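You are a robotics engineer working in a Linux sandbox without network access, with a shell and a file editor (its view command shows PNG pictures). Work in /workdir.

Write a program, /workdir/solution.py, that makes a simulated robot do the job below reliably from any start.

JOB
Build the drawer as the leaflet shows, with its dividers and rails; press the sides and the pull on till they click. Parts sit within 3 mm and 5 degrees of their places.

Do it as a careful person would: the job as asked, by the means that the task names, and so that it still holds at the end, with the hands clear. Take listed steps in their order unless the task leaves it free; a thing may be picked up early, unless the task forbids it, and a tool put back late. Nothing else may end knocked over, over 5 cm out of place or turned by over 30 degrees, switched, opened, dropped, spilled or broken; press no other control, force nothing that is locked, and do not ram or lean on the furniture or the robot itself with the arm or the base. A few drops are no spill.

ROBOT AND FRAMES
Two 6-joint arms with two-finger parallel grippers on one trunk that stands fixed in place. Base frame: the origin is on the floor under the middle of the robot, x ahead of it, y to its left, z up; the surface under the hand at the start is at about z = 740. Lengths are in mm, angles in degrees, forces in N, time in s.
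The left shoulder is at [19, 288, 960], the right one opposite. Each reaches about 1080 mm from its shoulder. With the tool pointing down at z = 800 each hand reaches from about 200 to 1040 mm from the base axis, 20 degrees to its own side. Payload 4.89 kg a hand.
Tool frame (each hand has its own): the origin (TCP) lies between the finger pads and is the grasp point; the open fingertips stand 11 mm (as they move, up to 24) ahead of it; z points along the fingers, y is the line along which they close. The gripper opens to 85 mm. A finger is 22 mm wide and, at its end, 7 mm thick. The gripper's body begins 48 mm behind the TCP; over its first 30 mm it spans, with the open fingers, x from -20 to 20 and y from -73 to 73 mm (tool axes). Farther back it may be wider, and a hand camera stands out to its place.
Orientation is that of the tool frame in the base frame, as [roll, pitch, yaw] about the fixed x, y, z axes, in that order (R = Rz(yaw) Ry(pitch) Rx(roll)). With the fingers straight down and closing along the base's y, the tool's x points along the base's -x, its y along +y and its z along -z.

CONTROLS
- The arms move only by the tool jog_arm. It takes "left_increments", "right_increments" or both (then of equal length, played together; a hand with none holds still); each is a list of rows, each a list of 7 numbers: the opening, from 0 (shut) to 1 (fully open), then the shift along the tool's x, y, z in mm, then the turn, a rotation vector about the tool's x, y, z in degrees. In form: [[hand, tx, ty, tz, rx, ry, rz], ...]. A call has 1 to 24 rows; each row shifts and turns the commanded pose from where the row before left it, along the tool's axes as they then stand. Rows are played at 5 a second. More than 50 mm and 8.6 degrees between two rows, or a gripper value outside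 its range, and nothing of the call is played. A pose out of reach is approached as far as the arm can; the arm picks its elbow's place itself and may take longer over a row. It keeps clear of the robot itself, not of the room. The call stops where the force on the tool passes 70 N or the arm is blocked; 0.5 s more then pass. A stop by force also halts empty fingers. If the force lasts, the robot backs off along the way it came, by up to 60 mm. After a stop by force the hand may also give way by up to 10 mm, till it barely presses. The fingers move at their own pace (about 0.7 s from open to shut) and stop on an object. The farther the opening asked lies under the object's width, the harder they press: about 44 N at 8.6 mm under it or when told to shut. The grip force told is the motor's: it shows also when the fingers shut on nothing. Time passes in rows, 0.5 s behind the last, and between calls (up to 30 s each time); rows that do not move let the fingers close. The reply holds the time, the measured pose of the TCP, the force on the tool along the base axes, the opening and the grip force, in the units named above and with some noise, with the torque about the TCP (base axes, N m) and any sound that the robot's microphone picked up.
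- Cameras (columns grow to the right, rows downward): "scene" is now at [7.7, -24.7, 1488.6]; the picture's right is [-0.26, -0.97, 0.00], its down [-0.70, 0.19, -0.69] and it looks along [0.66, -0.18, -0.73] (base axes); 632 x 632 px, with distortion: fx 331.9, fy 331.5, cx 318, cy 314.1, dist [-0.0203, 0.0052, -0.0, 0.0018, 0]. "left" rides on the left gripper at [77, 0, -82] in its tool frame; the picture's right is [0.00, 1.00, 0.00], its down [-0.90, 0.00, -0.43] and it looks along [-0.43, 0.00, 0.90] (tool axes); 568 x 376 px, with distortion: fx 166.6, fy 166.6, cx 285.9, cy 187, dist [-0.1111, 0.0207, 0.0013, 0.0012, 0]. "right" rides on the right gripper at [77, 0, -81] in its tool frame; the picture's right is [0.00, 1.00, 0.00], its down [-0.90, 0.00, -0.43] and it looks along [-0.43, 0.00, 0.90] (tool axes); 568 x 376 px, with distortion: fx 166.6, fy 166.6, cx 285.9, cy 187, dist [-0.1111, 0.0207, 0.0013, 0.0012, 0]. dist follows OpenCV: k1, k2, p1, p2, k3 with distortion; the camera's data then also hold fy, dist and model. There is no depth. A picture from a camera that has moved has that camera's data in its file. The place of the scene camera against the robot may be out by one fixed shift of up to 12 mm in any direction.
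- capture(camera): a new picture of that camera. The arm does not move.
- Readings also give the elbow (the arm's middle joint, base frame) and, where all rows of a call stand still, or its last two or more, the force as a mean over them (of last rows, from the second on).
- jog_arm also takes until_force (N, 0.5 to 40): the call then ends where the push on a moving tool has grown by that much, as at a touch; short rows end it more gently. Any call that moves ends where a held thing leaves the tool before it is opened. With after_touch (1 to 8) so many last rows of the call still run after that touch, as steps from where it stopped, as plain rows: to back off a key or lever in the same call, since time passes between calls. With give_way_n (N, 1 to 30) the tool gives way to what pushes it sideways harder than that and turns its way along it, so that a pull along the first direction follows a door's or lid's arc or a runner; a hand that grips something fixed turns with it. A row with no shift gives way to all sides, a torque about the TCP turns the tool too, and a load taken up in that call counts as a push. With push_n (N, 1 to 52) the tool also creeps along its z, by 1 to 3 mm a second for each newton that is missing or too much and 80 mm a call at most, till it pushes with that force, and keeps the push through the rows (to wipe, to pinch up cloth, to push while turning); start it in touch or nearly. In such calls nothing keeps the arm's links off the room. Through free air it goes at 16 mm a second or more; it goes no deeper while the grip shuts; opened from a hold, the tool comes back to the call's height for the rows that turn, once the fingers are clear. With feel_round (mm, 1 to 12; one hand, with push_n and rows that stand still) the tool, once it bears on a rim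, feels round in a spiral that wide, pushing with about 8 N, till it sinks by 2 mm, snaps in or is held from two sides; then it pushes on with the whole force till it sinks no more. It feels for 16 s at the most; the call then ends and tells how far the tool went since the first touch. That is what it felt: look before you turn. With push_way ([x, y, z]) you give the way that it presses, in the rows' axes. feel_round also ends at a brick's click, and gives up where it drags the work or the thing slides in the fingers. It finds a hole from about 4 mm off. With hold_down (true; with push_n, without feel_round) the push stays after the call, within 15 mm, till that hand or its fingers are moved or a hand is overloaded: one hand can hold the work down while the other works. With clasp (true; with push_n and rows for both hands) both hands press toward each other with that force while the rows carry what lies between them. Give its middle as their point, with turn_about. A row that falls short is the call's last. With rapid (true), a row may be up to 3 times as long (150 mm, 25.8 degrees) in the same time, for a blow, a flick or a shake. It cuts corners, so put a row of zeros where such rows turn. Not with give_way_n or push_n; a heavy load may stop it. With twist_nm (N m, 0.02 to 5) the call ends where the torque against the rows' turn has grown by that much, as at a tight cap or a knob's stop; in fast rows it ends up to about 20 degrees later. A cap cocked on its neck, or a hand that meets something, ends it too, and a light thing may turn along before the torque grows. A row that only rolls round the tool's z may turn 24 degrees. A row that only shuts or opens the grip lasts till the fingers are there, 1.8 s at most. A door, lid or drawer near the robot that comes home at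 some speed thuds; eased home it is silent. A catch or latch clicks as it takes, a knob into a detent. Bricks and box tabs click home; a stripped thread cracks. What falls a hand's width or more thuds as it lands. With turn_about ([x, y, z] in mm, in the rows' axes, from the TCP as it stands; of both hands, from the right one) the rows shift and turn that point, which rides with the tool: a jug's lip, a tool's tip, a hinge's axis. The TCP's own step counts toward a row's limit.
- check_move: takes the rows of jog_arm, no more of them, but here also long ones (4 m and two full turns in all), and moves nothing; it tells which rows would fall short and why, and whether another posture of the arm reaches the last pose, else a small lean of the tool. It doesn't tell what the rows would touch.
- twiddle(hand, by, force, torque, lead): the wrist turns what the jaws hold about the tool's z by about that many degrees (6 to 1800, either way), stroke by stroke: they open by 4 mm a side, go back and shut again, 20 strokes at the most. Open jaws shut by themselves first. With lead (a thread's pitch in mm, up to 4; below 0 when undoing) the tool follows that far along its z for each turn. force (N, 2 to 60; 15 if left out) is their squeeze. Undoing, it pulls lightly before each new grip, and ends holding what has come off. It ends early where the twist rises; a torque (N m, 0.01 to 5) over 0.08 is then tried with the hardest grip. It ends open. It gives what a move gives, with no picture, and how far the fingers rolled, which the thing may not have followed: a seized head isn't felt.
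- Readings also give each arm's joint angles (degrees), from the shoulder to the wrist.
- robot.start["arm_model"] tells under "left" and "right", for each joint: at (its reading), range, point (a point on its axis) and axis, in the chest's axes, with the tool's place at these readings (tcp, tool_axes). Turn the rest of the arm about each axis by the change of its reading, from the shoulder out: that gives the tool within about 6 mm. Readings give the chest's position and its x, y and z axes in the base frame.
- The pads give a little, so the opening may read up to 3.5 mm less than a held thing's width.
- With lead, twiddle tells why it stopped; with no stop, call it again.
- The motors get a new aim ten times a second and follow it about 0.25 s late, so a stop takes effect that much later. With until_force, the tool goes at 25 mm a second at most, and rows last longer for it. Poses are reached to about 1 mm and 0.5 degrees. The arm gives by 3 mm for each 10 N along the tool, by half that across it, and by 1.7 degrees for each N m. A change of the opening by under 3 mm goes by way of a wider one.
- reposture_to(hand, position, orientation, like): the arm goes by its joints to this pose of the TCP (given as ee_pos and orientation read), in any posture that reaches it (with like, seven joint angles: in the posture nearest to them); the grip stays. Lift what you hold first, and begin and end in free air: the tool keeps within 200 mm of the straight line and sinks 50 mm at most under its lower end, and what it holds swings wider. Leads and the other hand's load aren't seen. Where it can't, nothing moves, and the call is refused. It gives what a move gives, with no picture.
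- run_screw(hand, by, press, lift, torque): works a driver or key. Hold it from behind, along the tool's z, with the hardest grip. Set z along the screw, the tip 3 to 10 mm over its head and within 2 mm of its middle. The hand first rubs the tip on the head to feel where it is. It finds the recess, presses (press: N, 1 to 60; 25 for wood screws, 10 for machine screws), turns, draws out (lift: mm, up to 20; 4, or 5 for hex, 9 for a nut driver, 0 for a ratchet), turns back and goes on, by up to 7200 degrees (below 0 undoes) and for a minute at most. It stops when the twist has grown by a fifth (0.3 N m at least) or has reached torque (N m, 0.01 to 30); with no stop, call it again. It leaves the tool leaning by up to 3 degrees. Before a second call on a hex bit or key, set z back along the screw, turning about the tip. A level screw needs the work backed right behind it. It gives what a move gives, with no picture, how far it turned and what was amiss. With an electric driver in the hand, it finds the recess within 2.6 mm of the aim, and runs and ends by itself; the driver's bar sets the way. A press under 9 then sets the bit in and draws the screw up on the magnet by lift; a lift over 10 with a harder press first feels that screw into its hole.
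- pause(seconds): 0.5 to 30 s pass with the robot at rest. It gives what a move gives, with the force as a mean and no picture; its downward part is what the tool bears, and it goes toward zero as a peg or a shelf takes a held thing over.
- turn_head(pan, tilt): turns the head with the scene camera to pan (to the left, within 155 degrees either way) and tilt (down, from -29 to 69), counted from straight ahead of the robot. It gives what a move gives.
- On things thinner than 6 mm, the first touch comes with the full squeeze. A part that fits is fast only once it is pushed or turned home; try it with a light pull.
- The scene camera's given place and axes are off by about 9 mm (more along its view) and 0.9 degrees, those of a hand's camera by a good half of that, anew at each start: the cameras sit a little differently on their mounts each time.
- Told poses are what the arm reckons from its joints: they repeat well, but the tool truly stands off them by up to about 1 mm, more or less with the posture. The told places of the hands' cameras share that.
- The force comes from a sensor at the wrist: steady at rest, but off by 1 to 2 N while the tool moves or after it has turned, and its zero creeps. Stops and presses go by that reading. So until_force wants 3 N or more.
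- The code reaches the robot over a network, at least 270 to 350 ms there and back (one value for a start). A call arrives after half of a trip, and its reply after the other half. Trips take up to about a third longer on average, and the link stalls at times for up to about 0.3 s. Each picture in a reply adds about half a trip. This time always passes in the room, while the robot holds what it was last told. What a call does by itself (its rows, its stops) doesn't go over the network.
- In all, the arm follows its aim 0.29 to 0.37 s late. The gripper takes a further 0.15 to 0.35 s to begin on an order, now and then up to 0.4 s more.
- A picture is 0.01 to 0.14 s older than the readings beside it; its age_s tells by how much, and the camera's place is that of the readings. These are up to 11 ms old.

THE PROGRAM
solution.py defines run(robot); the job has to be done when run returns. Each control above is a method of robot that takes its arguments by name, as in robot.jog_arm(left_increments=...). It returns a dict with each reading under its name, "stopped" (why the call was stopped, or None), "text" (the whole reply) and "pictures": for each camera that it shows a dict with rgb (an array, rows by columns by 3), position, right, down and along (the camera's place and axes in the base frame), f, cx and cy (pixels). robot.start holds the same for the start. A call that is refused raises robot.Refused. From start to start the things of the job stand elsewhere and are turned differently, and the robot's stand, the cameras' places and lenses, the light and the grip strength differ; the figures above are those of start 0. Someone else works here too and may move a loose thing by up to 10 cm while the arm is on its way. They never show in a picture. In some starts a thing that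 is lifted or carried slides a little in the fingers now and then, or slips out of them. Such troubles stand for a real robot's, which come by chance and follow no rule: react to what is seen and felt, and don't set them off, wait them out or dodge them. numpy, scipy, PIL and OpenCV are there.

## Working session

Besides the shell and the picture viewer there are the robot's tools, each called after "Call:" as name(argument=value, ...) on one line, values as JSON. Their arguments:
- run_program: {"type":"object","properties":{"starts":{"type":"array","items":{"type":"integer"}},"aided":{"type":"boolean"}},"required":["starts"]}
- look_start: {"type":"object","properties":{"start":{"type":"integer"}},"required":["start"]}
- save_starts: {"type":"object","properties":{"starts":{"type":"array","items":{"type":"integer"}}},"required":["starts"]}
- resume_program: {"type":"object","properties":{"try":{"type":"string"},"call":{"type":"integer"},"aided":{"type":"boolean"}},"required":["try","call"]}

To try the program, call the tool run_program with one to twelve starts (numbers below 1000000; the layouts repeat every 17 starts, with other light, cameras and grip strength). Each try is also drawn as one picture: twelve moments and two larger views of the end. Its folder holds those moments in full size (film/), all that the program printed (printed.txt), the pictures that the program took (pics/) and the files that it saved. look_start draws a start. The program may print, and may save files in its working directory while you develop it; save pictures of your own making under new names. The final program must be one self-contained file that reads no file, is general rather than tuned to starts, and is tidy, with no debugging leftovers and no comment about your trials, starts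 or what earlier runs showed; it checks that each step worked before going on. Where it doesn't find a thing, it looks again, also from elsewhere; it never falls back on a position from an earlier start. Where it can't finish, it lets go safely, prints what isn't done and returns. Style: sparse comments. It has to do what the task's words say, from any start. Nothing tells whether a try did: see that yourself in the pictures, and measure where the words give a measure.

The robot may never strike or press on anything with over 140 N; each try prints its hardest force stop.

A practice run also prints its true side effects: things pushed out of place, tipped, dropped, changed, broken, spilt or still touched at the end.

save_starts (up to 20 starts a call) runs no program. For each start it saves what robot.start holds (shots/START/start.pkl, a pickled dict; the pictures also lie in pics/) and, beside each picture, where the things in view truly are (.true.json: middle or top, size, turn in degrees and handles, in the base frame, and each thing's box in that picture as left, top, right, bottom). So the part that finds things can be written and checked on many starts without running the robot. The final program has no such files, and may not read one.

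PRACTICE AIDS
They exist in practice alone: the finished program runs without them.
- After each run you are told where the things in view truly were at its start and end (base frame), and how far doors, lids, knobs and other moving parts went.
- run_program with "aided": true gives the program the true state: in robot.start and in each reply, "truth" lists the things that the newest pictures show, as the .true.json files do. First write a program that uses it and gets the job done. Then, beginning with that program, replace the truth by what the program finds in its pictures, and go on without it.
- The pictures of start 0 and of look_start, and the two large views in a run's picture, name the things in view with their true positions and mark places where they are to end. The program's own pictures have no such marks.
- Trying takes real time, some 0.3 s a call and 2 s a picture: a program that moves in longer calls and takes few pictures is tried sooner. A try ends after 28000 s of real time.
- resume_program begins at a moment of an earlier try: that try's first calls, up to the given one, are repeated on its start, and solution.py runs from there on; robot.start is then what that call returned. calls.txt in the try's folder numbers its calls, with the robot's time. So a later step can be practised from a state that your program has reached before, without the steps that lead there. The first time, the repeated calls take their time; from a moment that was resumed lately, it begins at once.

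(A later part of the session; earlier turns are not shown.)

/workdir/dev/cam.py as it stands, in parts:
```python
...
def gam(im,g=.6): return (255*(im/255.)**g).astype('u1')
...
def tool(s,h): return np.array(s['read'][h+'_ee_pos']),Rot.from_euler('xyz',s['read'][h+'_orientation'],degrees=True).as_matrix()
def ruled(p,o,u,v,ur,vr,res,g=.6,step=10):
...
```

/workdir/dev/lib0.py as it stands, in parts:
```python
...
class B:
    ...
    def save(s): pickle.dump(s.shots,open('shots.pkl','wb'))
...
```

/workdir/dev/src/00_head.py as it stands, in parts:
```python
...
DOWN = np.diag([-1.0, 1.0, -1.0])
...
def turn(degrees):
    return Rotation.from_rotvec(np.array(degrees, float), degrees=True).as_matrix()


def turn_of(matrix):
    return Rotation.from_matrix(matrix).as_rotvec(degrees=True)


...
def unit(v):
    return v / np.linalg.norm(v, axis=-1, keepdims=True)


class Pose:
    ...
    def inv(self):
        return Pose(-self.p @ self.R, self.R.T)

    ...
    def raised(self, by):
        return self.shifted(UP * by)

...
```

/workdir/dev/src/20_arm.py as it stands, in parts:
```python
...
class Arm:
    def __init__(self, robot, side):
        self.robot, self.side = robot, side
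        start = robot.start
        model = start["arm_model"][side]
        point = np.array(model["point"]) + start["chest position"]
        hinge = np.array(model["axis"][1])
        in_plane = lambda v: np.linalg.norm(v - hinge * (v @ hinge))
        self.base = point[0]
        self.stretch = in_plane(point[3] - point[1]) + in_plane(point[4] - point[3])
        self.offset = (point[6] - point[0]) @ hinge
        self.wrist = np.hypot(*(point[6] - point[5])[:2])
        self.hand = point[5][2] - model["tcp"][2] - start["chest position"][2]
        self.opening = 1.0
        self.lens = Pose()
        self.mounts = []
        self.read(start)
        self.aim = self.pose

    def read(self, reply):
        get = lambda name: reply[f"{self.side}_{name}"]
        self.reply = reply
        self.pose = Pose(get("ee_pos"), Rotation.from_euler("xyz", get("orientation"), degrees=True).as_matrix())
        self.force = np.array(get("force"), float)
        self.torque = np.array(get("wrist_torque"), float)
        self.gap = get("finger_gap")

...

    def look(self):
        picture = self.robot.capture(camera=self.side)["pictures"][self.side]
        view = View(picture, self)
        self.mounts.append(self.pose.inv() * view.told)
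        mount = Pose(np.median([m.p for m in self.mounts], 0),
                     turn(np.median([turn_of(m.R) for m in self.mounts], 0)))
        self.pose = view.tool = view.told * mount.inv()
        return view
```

View /workdir/view/a.png

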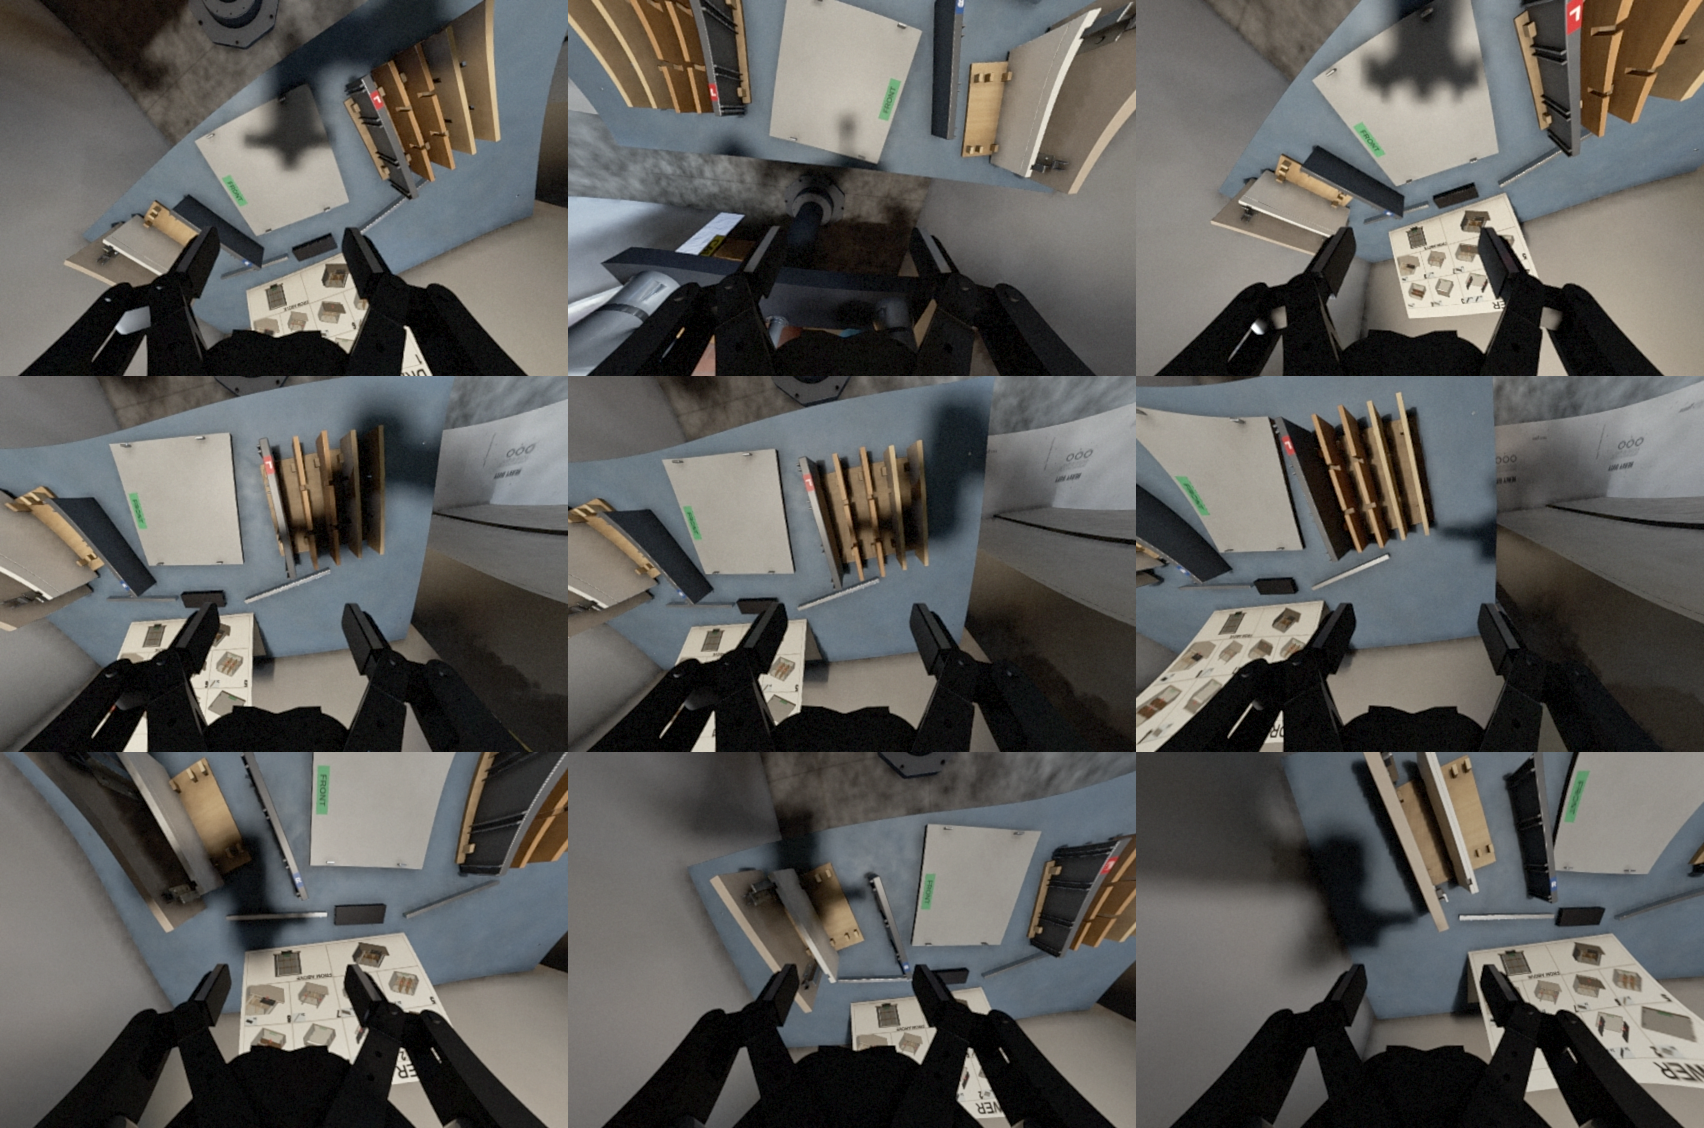

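```bash
cd /workdir && cat > dev/src/10_vision.py <<'EOF'


class Frame:
    """A pose that a fit may adjust, given in its parent: the room (None), a frame, or the hand that looks."""
    HAND = "hand"

    def __init__(self, local, parent=None):
        self.local, self.parent = local, parent

    def chain(self, view=None):
        parent = view.hand if self.parent is Frame.HAND else self.parent
        links = parent.chain(view) if parent else []
        return links + [(self, links[-1][1] * self.local if links else self.local)]

    def seen(self, view=None):
        return self.chain(view)[-1][1]

    @property
    def pose(self):
        return self.seen()


class Shape:
    """Solid boxes, boxes cut out of them and flat marks, each as (x0, x1, y0, y1, z0, z1).

    The origin is the middle of the top face of the first box, x runs along its length."""

    def __init__(self, solids, cuts=(), marks=()):
        self.boxes = np.sort(np.array(solids, float).reshape(-1, 3, 2))
        self.size = np.diff(self.boxes[0]).ravel()
        cuts = np.sort(np.array(cuts, float).reshape(-1, 3, 2))
        marks = np.sort(np.array(marks, float).reshape(-1, 3, 2))
        samples = []
        for box in [*self.boxes, *cuts, *marks]:
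            for axis in range(3):
                length = box[axis, 1] - box[axis, 0]
                if length < 3:
                    continue
                margin = min(3.0, length * 0.4)
                spots = np.linspace(box[axis, 0] + margin, box[axis, 1] - margin, int(np.clip(length / 4, 3, 40)))
                i, j = (axis + 1) % 3, (axis + 2) % 3
                for a, b in itertools.product(set(box[i]), set(box[j])):
                    rows = np.zeros((len(spots), 4, 3))
                    rows[:, 0, axis], rows[:, 0, i], rows[:, 0, j] = spots, a, b
                    rows[:, 1, axis] = min(2.0, length * 0.2)
                    rows[:, 2, i], rows[:, 3, j] = box[i].sum() - 2 * a, box[j].sum() - 2 * b
                    samples.append(rows)
        samples = np.concatenate(samples)
        filled = lambda p: within(p, self.boxes) & ~within(p, cuts)
        a, b = (0.05 * np.sign(samples[:, k]) for k in (2, 3))
        quarters = sum(filled(samples[:, 0] + s * a + t * b).astype(int) for s in (1, -1) for t in (1, -1))
        samples = samples[(quarters % 2 == 1) | ~a.any(1) | ~b.any(1)]
        self.points, self.tangents, self.faces = samples[:, 0], samples[:, 1], samples[:, 2:]


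def within(points, boxes, margin=0.0):
    p = points[:, None]
    return ((p > boxes[..., 0] - margin) & (p < boxes[..., 1] + margin)).all(2).any(1)


def hidden(points, eye, things, view):
    """Tells for each point whether one of the things lies between it and the eye."""
    result = np.zeros(len(points), bool)
    for thing in things:
        back = thing.seen(view).inv()
        start = back(eye)
        rays = back(points) - start
        rays[np.abs(rays) < 1e-9] = 1e-9
        cuts = (thing.shape.boxes + [0.15, -0.15] - start[:, None]) / rays[:, None, :, None]
        enter, leave = cuts.min(3).max(2), cuts.max(3).min(2)
        result |= ((enter < leave) & (enter < 1) & (leave > 0)).any(1)
    return result


def sample(image, uv, method=cv2.INTER_LINEAR):
    flat = uv.reshape(-1, 2).astype("f4")
    padded = np.resize(flat, (-(-len(flat) // 1024) or 1, 1024, 2))
    values = cv2.remap(image, padded, None, method, borderMode=cv2.BORDER_REPLICATE)
    return values.reshape(-1, *image.shape[2:])[:len(flat)].reshape(uv.shape[:-1] + image.shape[2:])


class View:
    def __init__(self, picture, arm=None):
        told = told_pose(picture)
        self.hand = Frame(told * arm.mount.inv() if arm else told)
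        self.tool = self.hand.local
        self.camera = arm.camera if arm else self.hand
        self.gap = arm.gap if arm else None
        self.focus = np.array([picture["f"], picture["fy"]])
        self.centre = np.array([picture["cx"], picture["cy"]])
        self.dist = picture["dist"]
        self.rgb = cv2.GaussianBlur(picture["rgb"].astype("f4"), (0, 0), 0.6)
        self.log = np.log(self.rgb + 25)

    @property
    def pose(self):
        return self.camera.seen(self)

    def project(self, points):
        c = self.pose.inv()(points)
        depth = np.maximum(c[..., 2], 0.4 * np.linalg.norm(c, axis=-1) + 1e-6)
        x, y = c[..., 0] / depth, c[..., 1] / depth
        k1, k2, p1, p2, k3 = self.dist
        r = x * x + y * y
        s = 1 + r * (k1 + r * (k2 + r * k3))
        bent = np.stack([x * s + 2 * p1 * x * y + p2 * (r + 2 * x * x),
                         y * s + p1 * (r + 2 * y * y) + 2 * p2 * x * y], -1)
        return np.where((depth > c[..., 2])[..., None], -99.0, bent * self.focus + self.centre)

    def shows(self, uv):
        height, width = self.rgb.shape[:2]
        u, v = uv[..., 0], uv[..., 1]
        inside = (u > 3) & (u < width - 4) & (v > 3) & (v < height - 4)
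        if self.gap is None:
            return inside
        off, low = np.abs(u - self.centre[0]), v - self.centre[1] - 10
        fingers = (low > 0) & (off < 0.75 * self.gap + 32 + 1.45 * low)
        between = (off < 0.74 * self.gap - 8) & (low < 98)
        return inside & (between | ~fingers)

    def colours(self, points, things=()):
        uv = self.project(points)
        return sample(self.rgb, uv[self.shows(uv) & ~hidden(points, self.pose.p, things, self)])

    def outline(self, thing, things):
        """The thing's edge points that this view can tell apart, with their pixels and normals."""
        pose, shape, eye = thing.seen(self), thing.shape, self.pose.p
        points, tangents = pose(shape.points), shape.tangents @ pose.R.T
        uv = self.project(points)
        along = self.project(points + tangents) - uv
        normals = unit(along[:, ::-1] * [1, -1] + 1e-9)
        keep = self.shows(uv) & (np.linalg.norm(along, axis=1) > 0.25)
        for face, other in ((0, 1), (1, 0)):
            across = shape.faces[:, face] @ pose.R.T
            width = np.abs(((self.project(points + across / 20) - uv) * normals).sum(1)) * 20
            facing = ((shape.faces[:, other] @ pose.R.T) * (eye - points)).sum(1) < 0
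            keep &= ~(facing & (width < 2.0))
        keep[keep] = ~hidden(points[keep], eye, {thing, *things}, self)
        return points[keep], uv[keep], along[keep], normals[keep]

    def edges(self, uv, along, normals, reach):
        """Offset (pixels) and clearness of the likeliest edge across each point."""
        steps = np.arange(-np.ceil(reach) - 1, np.ceil(reach) + 1.1, 0.5)
        line = uv[:, None] + steps[:, None] * normals[:, None]
        profile = sum(sample(self.rgb, line + k * along[:, None], cv2.INTER_CUBIC) for k in (-1, 0, 1)) / 3
        slope = np.linalg.norm(profile[:, 2:] - profile[:, :-2], axis=2)
        before, peak, after = slope[:, :-2], slope[:, 1:-1], slope[:, 2:]
        offsets = steps[2:-2] + 0.25 * (before - after) / np.minimum(before - 2 * peak + after, -1e-6)
        noise = 3.0 + 0.03 * profile[:, 2:-2].mean(2) + 0.2 * slope.max(1, keepdims=True)
        clear = np.where((peak >= before) & (peak > after), peak ** 2 / (peak ** 2 + noise ** 2), 0.0)
        best = np.arange(len(uv)), np.argmax(clear / (1 + (1.5 * offsets / reach) ** 2), 1)
        return np.clip(offsets[best], -9, 9), clear[best]


def told_pose(picture):
    axes = np.stack([picture[name] for name in ("right", "down", "along")], 1)
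    return Pose(picture["position"], Rotation.from_matrix(axes).as_matrix())


def fit(views, things, free, others=(), reaches=(3.0, 2.0, 1.5, 1.0), priors=None):
    """Adjusts the free frames ({frame: six spreads in mm and degrees}) till the things' edges meet the pictures'."""
    frames = list(free)
    priors = {frame: (priors or {}).get(frame, frame.local) for frame in frames}
    stiffness = np.concatenate([1 / np.maximum(free[frame], 1e-3) ** 2 for frame in frames])
    for reach in reaches:
        found = []
        for view, thing in itertools.product(views, things):
            points, uv, along, normals = view.outline(thing, [*things, *others])
            if len(points):
                offsets, clear = view.edges(uv, along, normals, reach)
                found.append((view, thing, thing.seen(view).inv()(points), uv + offsets[:, None] * normals, normals, clear))
        for _ in range(3):
            drift = [priors[frame].inv() * frame.local for frame in frames]
            matrix = np.diag(stiffness)
            vector = -stiffness * np.concatenate([np.r_[d.p, turn_of(d.R)] for d in drift])
            for view, thing, local, edge, normals, clear in found:
                points = thing.seen(view)(local)
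                moved = view.project(points[:, None] + np.vstack([np.zeros(3), 0.1 * np.eye(3)]))
                across = ((moved - edge[:, None]) * normals[:, None]).sum(2)
                miss, slope = across[:, 0], (across[:, 1:] - across[:, :1]) / 0.1
                rows = np.zeros((len(points), 6 * len(frames)))
                for sign, links in ((1, thing.chain(view)), (-1, view.camera.chain(view))):
                    for frame, pose in links:
                        if frame in free:
                            k = 6 * frames.index(frame)
                            rows[:, k:k + 3] += sign * slope @ pose.R
                            rows[:, k + 3:k + 6] += sign * np.radians(np.cross(points - pose.p, slope)) @ pose.R
                weight = clear / (1 + (2.0 * miss / reach) ** 2) ** 2
                matrix += rows.T @ (rows * weight[:, None])
                vector -= rows.T @ (weight * miss)
            for frame, step in zip(frames, np.linalg.solve(matrix, vector).reshape(-1, 6)):
                frame.local = frame.local * Pose(step[:3], turn(step[3:]))


def support(views, thing, others=(), slack=0.8):
    """How much of the thing's visible outline the pictures bear out, from 0 to 1."""
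    hits, count = 0.0, 10
    for view in views:
        points, uv, along, normals = view.outline(thing, others)
        if len(points):
            offsets, clear = view.edges(uv, along, normals, 1.5)
            hits += (clear * np.exp(-0.5 * (offsets / slack) ** 2)).sum()
            count += len(points)
    return hits / count


def outlines(views, area, half, z, sizes, count, cell=2.0, things=()):
    """Level rectangles of each size at height z that the views agree on, best first."""
    xs, ys = (np.arange(-h, h + 1, cell) for h in half)
    frame = Pose((*area.p[:2], z), area.R)
    grid = frame(np.stack([*np.meshgrid(xs, ys), np.zeros((len(ys), len(xs)))], -1))
    field, total = 0.0, 0.0
    for view in views:
        uv = view.project(grid)
        shown = view.shows(uv)
        shown[shown] = ~hidden(grid[shown], view.pose.p, things, view)
        flat = sample(view.log, uv, cv2.INTER_CUBIC)
        gx, gy = (cv2.Sobel(flat, cv2.CV_32F, *order, scale=0.125) for order in ((1, 0), (0, 1)))
        power = (gx * gx + gy * gy).sum(2)
        weight = shown * unit(view.pose.p - grid)[..., 2] ** 3
        field = field + weight * ((gx + 1j * gy) ** 2).sum(2) / (cv2.dilate(power, np.ones((3, 3))) + 0.002)
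        total = total + weight
    field = field / (total + 0.15 * total.max() + 1e-6)
    results = []
    for length, width in sizes:
        best, best_yaw = np.full(field.shape, -1.0), np.zeros(field.shape)
        radius = int(np.hypot(length, width) / 2 / cell) + 2
        x, y = np.meshgrid(*[np.arange(-radius, radius + 1) * cell] * 2)
        for yaw in np.linspace(0, np.pi, int(2.4 * radius) // 2 * 2, endpoint=False):
            a = np.abs(x * np.cos(yaw) + y * np.sin(yaw)) - length / 2
            b = np.abs(y * np.cos(yaw) - x * np.sin(yaw)) - width / 2
            flanks, ends = np.maximum(1 - np.abs(b) / cell, 0) * (a < 0), np.maximum(1 - np.abs(a) / cell, 0) * (b < 0)
            kernel = 0.25 * ends / ends.sum() - 0.75 * flanks / flanks.sum()
            score = cv2.filter2D((field * np.exp(-2j * yaw)).real.astype("f4"), -1, kernel.astype("f4"),
                                 borderType=cv2.BORDER_CONSTANT)
            best_yaw[score > best] = yaw
            best = np.maximum(best, score)
        poses = []
        for _ in range(count):
            row, column = np.unravel_index(best.argmax(), best.shape)
            poses.append(frame * Pose.flat(xs[column], ys[row], 0, np.degrees(best_yaw[row, column])))
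            near = poses[-1].inv()(grid)
            best[(np.abs(near[..., 0]) < 0.15 * length) & (np.abs(near[..., 1]) < 6 + 0.15 * width)] = -1
        results.append(poses)
    return results
EOF
python3 - <<'EOF'
import re
p='/workdir/dev/src/20_arm.py'; s=open(p).read()
s=s.replace("""        self.lens = Pose()
        self.mounts = []
        self.read(start)
""","""        self.read(start)
        self.mount = self.pose.inv() * told_pose(start["pictures"][side])
        self.camera = Frame(self.mount, Frame.HAND)
""")
s=s[:s.index("    def look(self):")]+"""    def look(self):
        view = View(self.robot.capture(camera=self.side)["pictures"][self.side], self)
        self.pose = view.tool
        return view
"""
open(p,'w').write(s)
EOF
cat > dev/src/15_parts.py <<'EOF'


def slab(length, width, height):
    return -length / 2, length / 2, -width / 2, width / 2, -height, 0


def around(x, half_x, y, half_y, z0, z1):
    return x - half_x, x + half_x, y - half_y, y + half_y, z0, z1


def side_shape(inward):
    grooves = ((111.0, 13.0), (31.7, 9.0), (-52.3, 9.0), (-112.4, 5.0))
    ribs = [around(x + s * (width + 3) / 2, 1.5, inward * 10, 3, -75, -4) for x, width in grooves for s in (1, -1)]
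    return Shape([slab(250, 14, 75), *ribs])


BOTTOM = Shape([slab(270, 250, 16), *(around(x, 2, y, 8, 0, 12) for x in (-128, 128) for y in (-88, 70))])
BACK = Shape([slab(241, 12, 100)], [around(x, 5.5, -3, 3, -14, 0) for x in (-101, 101)])
CROSS = Shape([slab(241, 8, 60)], [around(x, 4.5, 0, 4, -30, 0) for x in (-40.3, 40.3)])
LONG = Shape([slab(228, 8, 60)], [around(x, 4.5, 0, 4, -60, -30) for x in (-42, 42)])
FRONT = Shape([slab(300, 18, 134)])
RAIL = Shape([slab(237, 10, 18)])
PULL = Shape([slab(120, 46, 19)])
BENCH = Shape([slab(1200, 680, 25)])


class Thing(Frame):
    def __init__(self, name, shape, local=Pose()):
        super().__init__(local)
        self.name, self.shape = name, shape
EOF
cat > dev/ld.py <<'EOF'
import sys,glob,pickle,json,time,types,numpy as np,cv2
sys.path.insert(0,'/workdir/dev')
from cam import save,grid,gam,ruled
np.set_printoptions(suppress=True,linewidth=200,precision=2)
for f in sorted(glob.glob('/workdir/dev/src/[0-8]*.py')): exec(compile(open(f).read(),f,'exec'))
def start_of(n): return pickle.load(open(f'/workdir/shots/{n%17}/start.pkl','rb'))
def arms_of(st):
    R=types.SimpleNamespace(start=st); return {s:Arm(R,s) for s in('left','right')}
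def load(run,n):
    arms=arms_of(start_of(n)); V=[]
    for p in pickle.load(open(f'/workdir/runs/{run}_start{n}/shots.pkl','rb')):
        side=p.get('side') or p.get('cam'); a=arms.get(side)
        if a: a.gap=p.get('gap') or p['read'][side+'_finger_gap']
        v=View(p,a); v.raw=p; v.side=side; V.append(v)
    return arms,V
def truth(n):
    T=[]
    for t in json.load(open(f'/workdir/shots/{n%17}/pics/000_scene.true.json'))['things']:
        c=t['centre']; top=t['foot_top_z'][1]; y=t['yaw']; nm=t['name']
        P=Pose.flat(c[0],c[1],top,y)
        if nm=='drawer bottom': T.append(Thing('bottom',BOTTOM,P.raised(-12)))
        if nm=='drawer back': T.append(Thing('back',BACK,P))
        if nm=='drawer front': T.append(Thing('front',FRONT,P*Pose((0,-8,0))))
        if nm=='cross divider': T.append(Thing('cross',CROSS,P))
        if nm=='long divider': T.append(Thing('long',LONG,P))
        if nm=='gallery rail': T.append(Thing('rail',RAIL,P*Pose.flat(0,0,0,90)))
        if nm=='edge pull': T.append(Thing('pull',PULL,P))
        if nm=='left drawer side': T.append(Thing('left',side_shape(-1),P*Pose.flat(-3,0,0,90)))
        if nm=='right drawer side': T.append(Thing('right',side_shape(1),P*Pose.flat(3,0,0,90)))
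    return T
def draw(v,things,k=3,box=None,g=.7,others=()):
    im=cv2.resize(gam(np.clip(v.raw['rgb'],0,255),g),None,fx=k,fy=k,interpolation=cv2.INTER_CUBIC)
    for t in things:
        P,uv,al,n=v.outline(t,[*things,*others])
        for q in uv: cv2.circle(im,tuple(np.round(((q+.5)*k-.5)*16).astype(int)),12,(255,0,255),-1,cv2.LINE_AA,4)
    if box: im=im[box[1]*k:box[3]*k,box[0]*k:box[2]*k]
    return im
def six(P): return np.r_[P.p,turn_of(P.R)]
EOF
cat > dev/t1.py <<'EOF'
exec(open('/workdir/dev/ld.py').read())
for n in (0,1,2,3,4,5,6,8):
    arms,V=load('010',n); T=truth(n); b=T[0]; t0=time.time()
    P=outlines(V[:1],Pose.flat(850,0,0,0),(800,1100),740,[(1200,680)],2,cell=10)[0]
    print(n,[six(p)[[0,1,5]] for p in P],time.time()-t0)
    P=outlines(V[:1],P[0],(650,400),756,[(270,250)],2,cell=5)[0]
    print('  ',[six(p)[[0,1,5]] for p in P],six(b.pose)[[0,1,5]],time.time()-t0)
    for s,W in(('left',V[1:7]),('right',V[11:17])):
        a=arms[s]; b=truth(n)[0]; b0=b.local
        free={b:(10,10,0,0,0,3),a.camera:(4,4,4,.5,.5,.5)}
        pr={a.camera:a.mount}
        fit(W,[b],free,reaches=(9,6,4,3,2,1.5,1),priors=pr); s1=support(W,b)
        c1=six(a.mount.inv()*a.camera.local)
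        fit(W,[b],{**free,**{v.hand:(.4,.4,.4,.05,.05,.05) for v in W}},reaches=(1.5,1,1),priors=pr)
        print('  ',s,six(b0.inv()*b.local)[[0,1,5]],c1,six(a.mount.inv()*a.camera.local),round(s1,2),round(support(W,b),2),np.abs([six(v.tool.inv()*v.hand.local) for v in W]).max(0),round(time.time()-t0,1))
EOF
python3 dev/t1.py
```

```text
0 [array([ 810., -230.,   90.]), array([810., -40.,  90.])] 3.8169515132904053
   [array([ 665., -230.,   94.]), array([600., 245., 180.])] [ 690. -221.  -86.] 5.5266923904418945
   left [-0.06 -0.46  0.07] [ 2.23 -3.36 -5.15 -0.45 -0.01  0.02] [ 2.2  -2.8  -5.06 -0.37 -0.01  0.01] 0.77 0.78 [0.22 0.08 0.06 0.01 0.02 0.  ] 6.1
   right [-0.72 -1.23  0.3 ] [-0.28  4.72  2.99 -0.65 -0.06  0.28] [ 0.19  5.01  3.06 -0.6  -0.12  0.23] 0.75 0.75 [0.15 0.18 0.11 0.02 0.01 0.01] 6.8
1 [array([ 830., -210.,   90.]), array([830., -10.,  90.])] 3.5266342163085938
   [array([ 660., -195.,  -96.]), array([ 610., -195.,   90.])] [ 660. -205.  -97.] 4.856763601303101
   left [ 1.27 -0.71 -0.1 ] [ 1.54  6.06 -2.78 -0.29 -0.02 -0.79] [ 1.44  6.01 -2.89 -0.31 -0.05 -0.69] 0.79 0.8 [0.34 0.19 0.17 0.02 0.03 0.01] 5.4
   right [ 1.58  0.13 -0.19] [-1.38 -1.48 -2.55 -0.33  0.11 -0.07] [-1.25 -1.05 -2.43 -0.26  0.09 -0.07] 0.77 0.77 [0.16 0.11 0.1  0.01 0.01 0.  ] 5.7
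2 [array([ 820., -210.,   90.]), array([820., -30.,  90.])] 3.7840700149536133
   [array([ 670., -160.,  180.]), array([ 610., -160.,  180.])] [ 678. -168. -178.] 5.478494167327881
   left [ 0.28  0.71 -0.2 ] [ 0.34 -4.32 -1.17  0.4  -0.09 -0.2 ] [ 0.25 -4.11 -1.11  0.43 -0.09 -0.19] 0.77 0.78 [0.18 0.07 0.13 0.01 0.01 0.01] 6.1
   right [ 0.42 -0.64 -0.13] [ 2.1  -4.08  2.93  0.09 -0.17  0.21] [ 1.91 -3.83  3.03  0.13 -0.13  0.19] 0.74 0.74 [0.13 0.13 0.22 0.01 0.01 0.01] 6.7
3 [array([ 840., -170.,   90.]), array([840., 100.,  90.])] 3.83453369140625
   [array([630., 300., 180.]), array([ 695., -115., -100.])] [ 680. -111.  -99.] 5.483669281005859
   left [ 0.7   0.47 -0.02] [ 3.18 -1.86  3.2   0.34  0.53  0.27] [ 3.43 -1.84  3.2   0.34  0.49  0.27] 0.77 0.77 [0.1  0.15 0.09 0.01 0.01 0.  ] 6.1
   right [ 0.92  0.77 -0.13] [-2.13 -0.52 -8.38  0.62  0.03  0.09] [-1.72 -0.08 -8.26  0.68 -0.02  0.06] 0.79 0.79 [0.14 0.15 0.11 0.01 0.01 0.01] 6.7
4 [array([ 860.  , -220.  ,   88.93]), array([ 860.  , -420.  ,   88.93])] 3.3560354709625244
   [array([ 690.78, -176.83,  170.93]), array([658.73, 248.85, 178.93])] [ 720. -177.   -9.] 4.6487603187561035
   left [-0.61 -0.44  0.1 ] [ 2.78 -2.5   3.31  0.62  0.45  0.05] [ 3.13 -2.41  3.28  0.63  0.4   0.05] 0.77 0.78 [0.18 0.11 0.18 0.01 0.01 0.01] 5.0
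   right [-1.17 -0.09  0.25] [-0.93  4.09 -5.32 -0.31  0.17 -0.26] [-0.79  4.26 -5.26 -0.29  0.12 -0.21] 0.79 0.79 [0.16 0.21 0.11 0.01 0.01 0.01] 5.3
5 [array([ 850.  , -160.  ,   91.07]), array([ 170.  , -250.  ,   91.07])] 2.916142463684082
   [array([ 659.38, -128.56,   91.07]), array([ 626.25,  305.9 , -178.93])] [ 642. -121.   90.] 4.566717147827148
   left [0.06 0.67 0.27] [ 3.26  0.87 -9.92 -0.07  0.2   0.18] [ 3.04  1.37 -9.81  0.01  0.24  0.17] 0.76 0.76 [0.17 0.1  0.09 0.01 0.01 0.  ] 5.2
   right [1.02 0.3  0.23] [ 6.11  1.06  0.71 -0.54  0.33  0.52] [ 6.01  1.5   0.89 -0.46  0.36  0.47] 0.75 0.75 [0.24 0.12 0.09 0.01 0.01 0.01] 5.8
6 [array([ 900., -150.,   90.]), array([ 210., -230.,   90.])] 3.6020379066467285
   [array([685., 315., 180.]), array([820., 315., 180.])] [ 714. -159.  -84.] 5.217875719070435
   left [-0.34  0.31 -0.55] [-2.61  0.65 -7.45 -0.14  0.27 -0.18] [-2.38  0.86 -7.41 -0.11  0.22 -0.16] 0.78 0.79 [0.18 0.2  0.12 0.01 0.01 0.01] 5.8
   right [ 0.9   1.   -0.56] [ -2.2   -1.87 -12.09  -0.33   0.06  -0.17] [ -1.79  -1.45 -11.96  -0.27  -0.01  -0.16] 0.78 0.79 [0.12 0.14 0.07 0.01 0.01 0.01] 6.4
8 [array([ 900., -260.,   90.]), array([ 220., -300.,   90.])] 3.6549201011657715
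   [array([ 740., -260.,  -98.]), array([680., 200., 180.])] [ 722. -254.  -98.] 5.2918922901153564
   left [-0.78 -0.92  0.22] [ 0.94 -3.28 -5.77 -1.01  0.17  0.09] [ 0.99 -2.83 -5.63 -0.94  0.19  0.06] 0.75 0.77 [0.24 0.2  0.17 0.01 0.02 0.01] 5.9
   right [-1.41 -1.19  0.24] [-5.19  3.9  -6.99 -0.34 -0.31  0.63] [-4.92  4.17 -6.89 -0.3  -0.31  0.55] 0.79 0.79 [0.13 0.18 0.11 0.01 0.01 0.  ] 6.4
```

```bash
cd /workdir && cat >> dev/ld.py <<'EOF'
def calibrated(run,n):
    arms,V=load(run,n)
    for s in('left','right'):
        W=[v for v in V if v.side==s][:6]; a=arms[s]; b=truth(n)[0]
        if W: fit(W,[b],{b:(10,10,0,0,0,3),a.camera:(4,4,6,.5,.5,.5)},reaches=(9,6,4,3,2,1.5,1))
    return arms,V,b
EOF
cat > dev/t2.py <<'EOF'
exec(open('/workdir/dev/ld.py').read())
for n in map(int,sys.argv[1:]):
    arms,V,b=calibrated('010',n); T=truth(n); T[0]=b; W=V[1:]
    area=Pose.flat(800,-200,0,90); print('start',n)
    white=np.median(np.concatenate([v.colours(b.pose([[x,y,0] for x in(-80,0,80) for y in(-60,0,80)]),T) for v in W]),0)
    for names in(('cross','long'),('left',),('right',),('back',),('front',),('rail',),('pull',)):
        t0=time.time(); ts=[t for t in T if t.name in names]
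        P=outlines(W,area,(640,320),ts[0].pose.p[2],[ts[0].shape.size[:2]],10)[0]
        out=[]
        for t in ts:
            d=[np.abs(t.pose.inv()(p.p)[:2]/[10,3]).max() for p in P]; k=int(np.argmin(d)); t0p=t.local
            fit(W,[t],{t:(5,5,0,0,0,2)},T,reaches=(2,1.5,1))
            c=np.concatenate([v.colours(t.pose([[x*t.shape.size[0],0,0] for x in(-.25,-.1,0,.1,.25)]),T) for v in W])
            out.append(f"{t.name} rank {k if d[k]<1.3 else 'X'} d {six(t0p.inv()*t.local)[[0,1,5]].round(1)} s {support(W,t,T):.2f} c {np.median(c,0)/white}")
        print('  ',' | '.join(out[::1 if len(out)<3 else 3]),[o.split()[2] for o in out],round(time.time()-t0,1))
EOF
(python3 dev/t2.py 0 1 > /tmp/a.txt &  python3 dev/t2.py 4 8 > /tmp/b.txt; wait; cat /tmp/a.txt /tmp/b.txt)
```

```text
start 0
   cross rank 0 d [-0.3  0.8  0. ] s 0.69 c [1.04 0.8  0.55] | long rank 1 d [-0.5  0.6 -0.1] s 0.74 c [1.18 1.11 0.95] ['0', '2', '3', '1'] 15.3
   left rank 0 d [0.3 0.8 0. ] s 0.53 c [0.54 0.55 0.58] ['0'] 14.2
   right rank 1 d [-0.8  0.3 -0. ] s 0.53 c [0.47 0.49 0.52] ['1'] 13.9
   back rank 0 d [-2.1  1.2 -0.3] s 0.69 c [1.36 1.38 1.37] ['0'] 13.3
   front rank 0 d [-1.6  1.6 -0.1] s 0.63 c [1.14 1.06 0.97] ['0'] 11.1
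   rail rank 0 d [-0.1 -1.1  0. ] s 0.68 c [0.82 0.84 0.86] | rail rank 1 d [-2.3  0.5  0. ] s 0.64 c [0.69 0.71 0.73] ['0', '1'] 14.5
   pull rank 0 d [ 0.  -2.  -0.4] s 0.72 c [0.16 0.15 0.16] ['0'] 10.2
start 1
   cross rank 0 d [-0.3 -1.7  0.4] s 0.75 c [1.   0.76 0.51] | long rank 2 d [-0.1 -1.7  0.5] s 0.75 c [1.13 1.03 0.88] ['0', '1', '3', '2'] 15.1
   left rank 0 d [ 0.5 -0.8  0.2] s 0.55 c [0.55 0.54 0.57] ['0'] 13.5
   right rank 1 d [-0.5 -1.6 -0.4] s 0.57 c [0.5  0.49 0.5 ] ['1'] 12.3
   back rank 0 d [-0.9 -1.1 -0.4] s 0.71 c [1.29 1.24 1.17] ['0'] 11.9
   front rank 0 d [-1.3 -1.1 -0.2] s 0.66 c [1.07 0.93 0.79] ['0'] 10.0
   rail rank 3 d [-2.  -0.3  0.2] s 0.53 c [0.48 0.5  0.53] | rail rank 0 d [ 1.6 -1.1  0.3] s 0.68 c [0.7  0.68 0.68] ['3', '0'] 11.8
   pull rank 0 d [ 1.1 -0.   0.1] s 0.70 c [0.18 0.16 0.16] ['0'] 8.9
start 4
   cross rank 1 d [-0.9  0.4  0.4] s 0.72 c [1.04 0.78 0.54] | long rank 0 d [-0.4  0.   0.2] s 0.68 c [1.19 1.09 0.91] ['1', '3', '2', '0'] 15.4
   left rank 0 d [-0.   0.3  0.3] s 0.56 c [0.53 0.53 0.56] ['0'] 14.0
   right rank 0 d [ 0.7 -0.6 -0.1] s 0.60 c [0.52 0.53 0.54] ['0'] 13.0
   back rank 0 d [-1.   0.8  0.3] s 0.72 c [1.24 1.25 1.27] ['0'] 13.0
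   front rank 0 d [-1.2  1.4  0.3] s 0.67 c [1.02 0.95 0.88] ['0'] 11.3
   rail rank 0 d [ 0.8  1.1 -0.3] s 0.70 c [0.72 0.72 0.76] | rail rank 1 d [ 0.4  1.8 -0.3] s 0.65 c [0.58 0.62 0.65] ['0', '1'] 13.8
   pull rank 0 d [-0.3 -1.2 -0.2] s 0.72 c [0.17 0.17 0.19] ['0'] 10.2
start 8
   cross rank 1 d [-0.2  1.1  0.2] s 0.74 c [1.1  0.85 0.59] | long rank 2 d [-0.9  0.4  0.1] s 0.77 c [1.22 1.13 0.95] ['1', '0', '3', '2'] 15.7
   left rank 0 d [ 1.1 -1.2 -0.2] s 0.61 c [0.56 0.57 0.6 ] ['0'] 13.5
   right rank 0 d [ 0.3  1.2 -0.2] s 0.57 c [0.52 0.53 0.56] ['0'] 12.9
   back rank 0 d [-0.2  1.6 -0.4] s 0.73 c [1.44 1.45 1.43] ['0'] 11.9
   front rank 0 d [-1.   1.7 -0.2] s 0.65 c [0.93 0.87 0.81] ['0'] 9.9
   rail rank 0 d [1.  0.8 0.4] s 0.74 c [0.86 0.87 0.88] | rail rank 2 d [-0.4 -0.9  0.5] s 0.67 c [0.66 0.66 0.67] ['0', '2'] 11.5
   pull rank 0 d [-1.1 -1.5  0.4] s 0.78 c [0.19 0.18 0.2 ] ['0'] 9.0
```

```bash
cd /workdir && python3 -c "
exec(open('dev/ld.py').read())
L=pickle.load(open('runs/008_start0/shots.pkl','rb'))
print([(i,p['cam'][0],p['tag']) for i,p in enumerate(L)])
L7=pickle.load(open('runs/007_start0/shots.pkl','rb'))
print([(i,p['cam'][0],p['tag']) for i,p in enumerate(L7)])
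L6=pickle.load(open('runs/006_start0/shots.pkl','rb'))
print([(i,p['cam'][0],p['tag']) for i,p in enumerate(L6)])
"
```

```text
[(0, 'l', 'cal'), (1, 'l', 'cal'), (2, 'l', 'cal'), (3, 'l', 'cal'), (4, 'l', 'cal'), (5, 'l', 'cal'), (6, 'l', 'cal'), (7, 'l', 'x'), (8, 'l', 'x'), (9, 'l', 'tab'), (10, 'l', 'x'), (11, 'l', 'x'), (12, 'l', 'tab'), (13, 'l', 'x'), (14, 'r', 'held0'), (15, 'r', 'held1'), (16, 'l', 'front face'), (17, 'l', 'front face-115'), (18, 'l', 'front face115'), (19, 'l', 'front low'), (20, 'l', 'front high'), (21, 'l', 'x'), (22, 'l', 'front end'), (23, 'l', 'x'), (24, 'l', 'front under'), (25, 'r', 'held0'), (26, 'r', 'held1'), (27, 'l', 'back face'), (28, 'l', 'back pocket'), (29, 'l', 'back low'), (30, 'r', 'held0'), (31, 'r', 'held1'), (32, 'l', 'cross divider'), (33, 'l', 'cross divider'), (34, 'l', 'cross divider'), (35, 'r', 'held0'), (36, 'r', 'held1'), (37, 'l', 'long divider'), (38, 'l', 'long divider'), (39, 'l', 'long divider'), (40, 'r', 'held0'), (41, 'r', 'held1'), (42, 'l', 'pull end'), (43, 'l', 'pull end')]
[(0, 'r', 'held0'), (1, 'r', 'held1'), (2, 'l', 'face'), (3, 'l', 'face-100'), (4, 'l', 'face-40'), (5, 'l', 'face40'), (6, 'l', 'face100'), (7, 'l', 'face'), (8, 'l', 'under'), (9, 'l', 'under-100'), (10, 'l', 'under100'), (11, 'l', 'under'), (12, 'l', 'end'), (13, 'l', 'end')]
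[(0, 'r', 'bottom0'), (1, 'r', 'bottom90'), (2, 'r', 'bottom160'), (3, 'r', 'bottom90'), (4, 'r', 'bottom0'), (5, 'r', 'bottom-90'), (6, 'r', 'bottom-160'), (7, 'r', 'bottom-90'), (8, 'r', 'x'), (9, 'r', 'peghi'), (10, 'r', 'peg'), (11, 'r', 'peghi'), (12, 'r', 'peghi'), (13, 'r', 'peg'), (14, 'r', 'peghi'), (15, 'r', 'peghi'), (16, 'r', 'peghi'), (17, 'r', 'peghi'), (18, 'r', 'peghi'), (19, 'r', 'pullhi'), (20, 'r', 'pull'), (21, 'r', 'pull'), (22, 'r', 'pull'), (23, 'r', 'pull'), (24, 'r', 'right drawer side'), (25, 'r', 'right drawer side'), (26, 'r', 'right drawer side'), (27, 'r', 'drawer back'), (28, 'r', 'drawer back'), (29, 'r', 'drawer back'), (30, 'r', 'drawer front'), (31, 'r', 'drawer front'), (32, 'r', 'drawer front'), (33, 'l', 'left drawer side'), (34, 'l', 'left drawer side'), (35, 'l', 'left drawer side'), (36, 'l', 'cross divider'), (37, 'l', 'cross divider'), (38, 'l', 'cross divider'), (39, 'l', 'long divider'), (40, 'l', 'long divider'), (41, 'l', 'long divider')]
```

```bash
cd /workdir && python3 -c "
exec(open('dev/ld.py').read())
L=pickle.load(open('runs/008_start0/shots.pkl','rb'))
save('a',grid([gam(L[i]['rgb'],.6) for i in (15,17,20,22,42,43)],3))
"
```

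```text
(no output)
```

View /workdir/view/a.png

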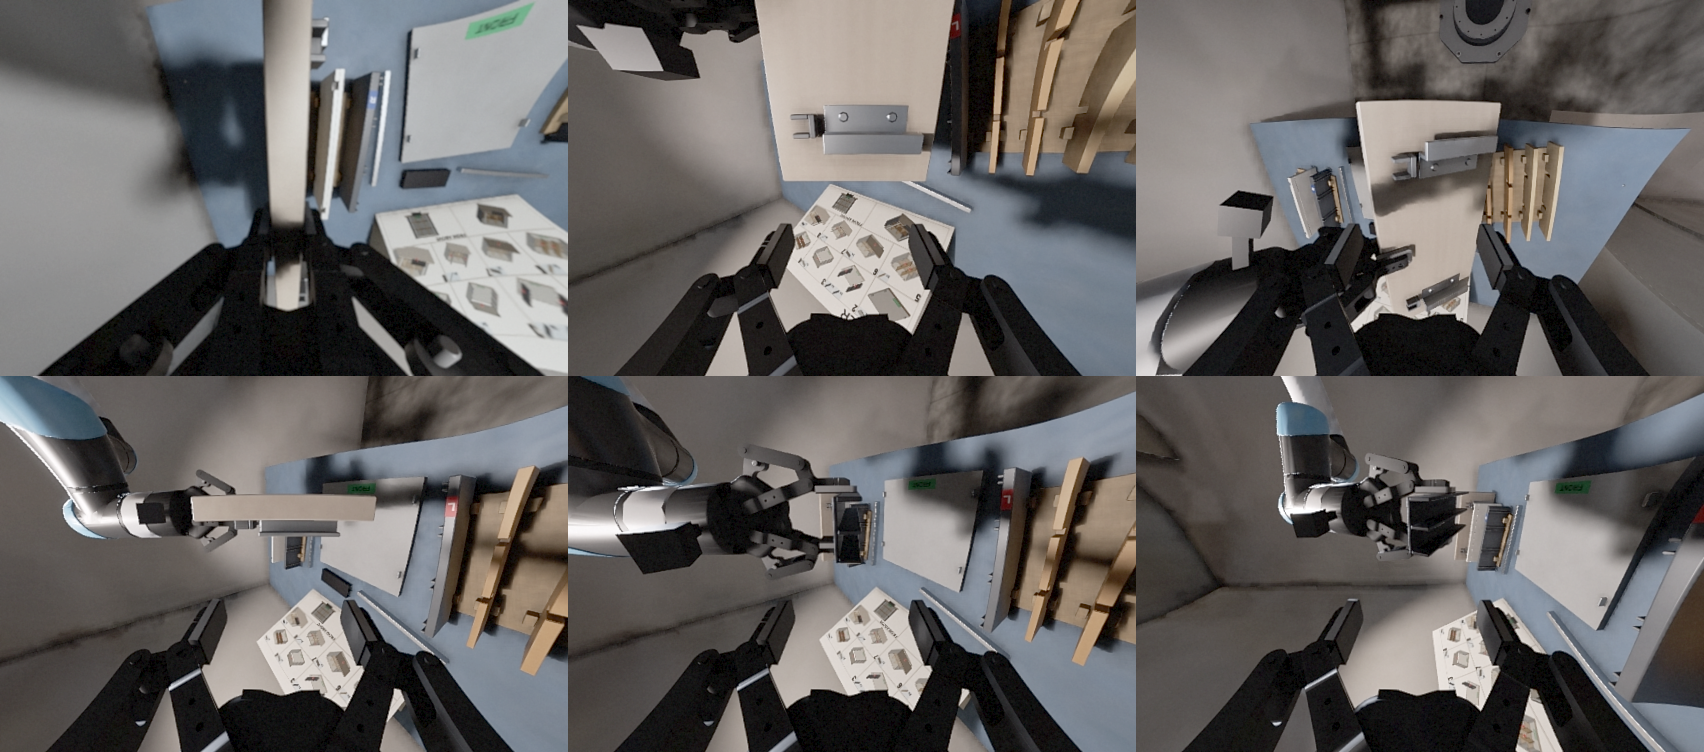

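```bash
cd /workdir && cat > dev/t3.py <<'EOF'
exec(open('/workdir/dev/ld.py').read())
arms,V=load('008',0)
a=arms['left']; b=truth(0)[0]
fit(V[:9],[b],{b:(10,10,0,0,0,3),a.camera:(4,4,6,.5,.5,.5)},reaches=(9,6,4,3,2,1.5,1)); print(six(a.mount.inv()*a.camera.local))
f=Thing('front',FRONT,V[15].tool*Pose((0,0,0),DOWN)*Pose.flat(0,0,6,0))
W=V[16:25]
fit(W,[f],{f:(5,5,5,1,1,1)},reaches=(12,9,6,4,3,2,1.5,1)); print(six(V[15].tool.inv()*f.pose*Pose(R=DOWN)),support(W,f))
def rl(v,t,o,u,w,ur,vr,res,step=5):
    p=dict(v.raw); P=t.seen(v).inv()*v.pose; p['position']=P.p; p['right'],p['down'],p['along']=P.R.T
    return ruled(p,o,u,w,ur,vr,res,step=step*2)
ims=[rl(V[17],f,(0,9,0),(1,0,0),(0,0,1),(70,140),(0,-135),.2),rl(V[17],f,(0,24,0),(1,0,0),(0,0,1),(70,140),(0,-135),.2),
 rl(V[18],f,(0,9,0),(1,0,0),(0,0,1),(-70,-140),(0,-135),.2),rl(V[18],f,(0,24,0),(1,0,0),(0,0,1),(-70,-140),(0,-135),.2),
 rl(V[22],f,(-120,0,0),(0,1,0),(0,0,1),(-20,40),(0,-135),.2)]
save('a',grid(ims,5))
EOF
python3 dev/t3.py
```

```text
[ 2.01 -3.75 -5.3  -0.48  0.08 -0.09]
[-2.19 18.06 -4.18 -1.1  -0.12 -0.22] 0.14821503819908724
```

View /workdir/view/a.png

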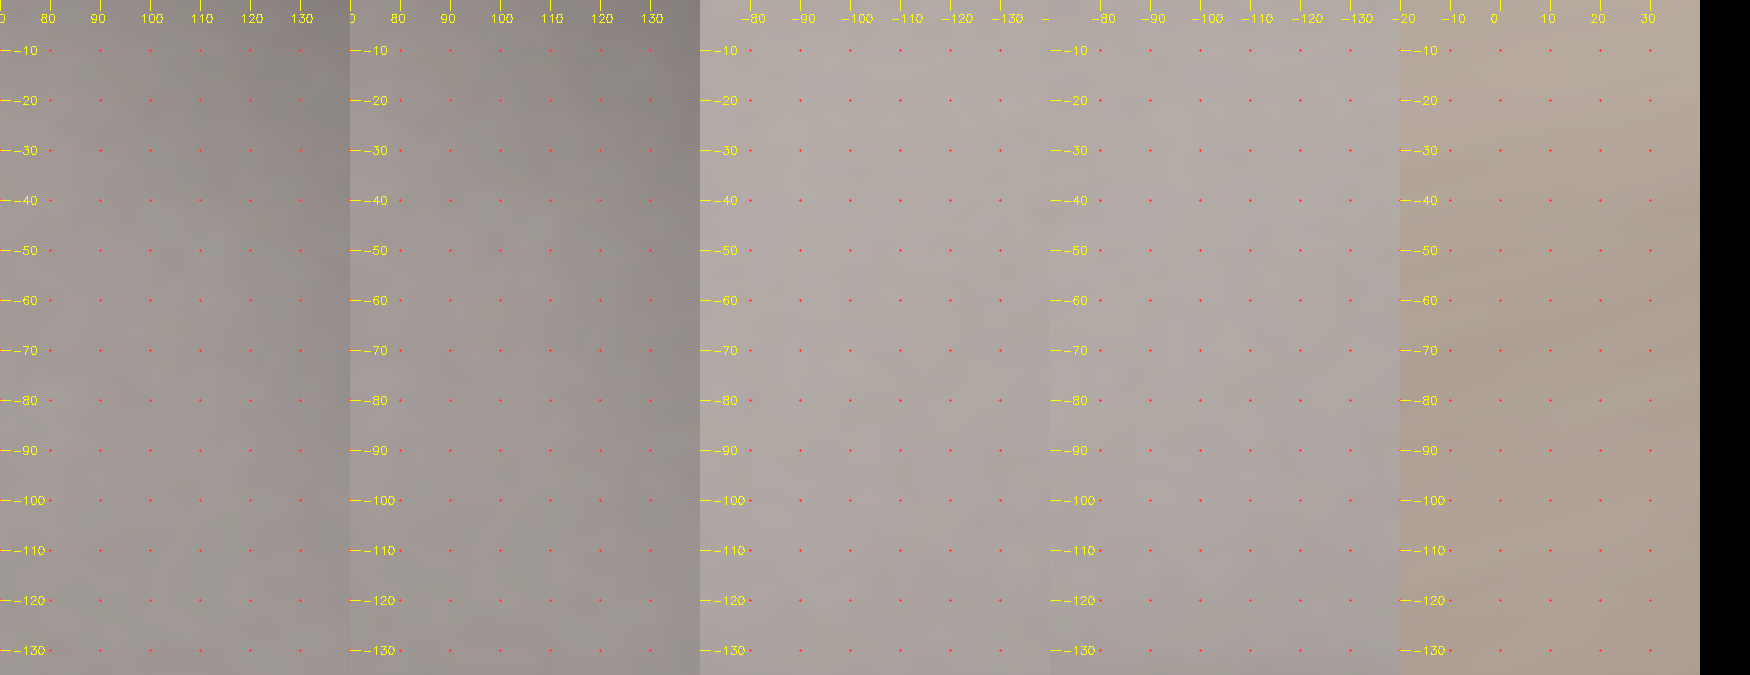

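```bash
cd /workdir && python3 - <<'EOF'
s=open('dev/t3.py').read()
s=s.replace("f=Thing('front',FRONT,V[15].tool*Pose((0,0,0),DOWN)*Pose.flat(0,0,6,0))","arms['right'].read(V[16].raw['read']); H=arms['right'].pose\nf=Thing('front',FRONT,H*Pose((0,0,0),DOWN)*Pose.flat(0,0,6,0))").replace("V[15].tool.inv()","H.inv()")
open('dev/t3.py','w').write(s)
EOF
python3 dev/t3.py
```

```text
[ 2.01 -3.75 -5.3  -0.48  0.08 -0.09]
[ 1.29 -0.18 -5.24  0.11  0.02  0.41] 0.5698874522143569
```

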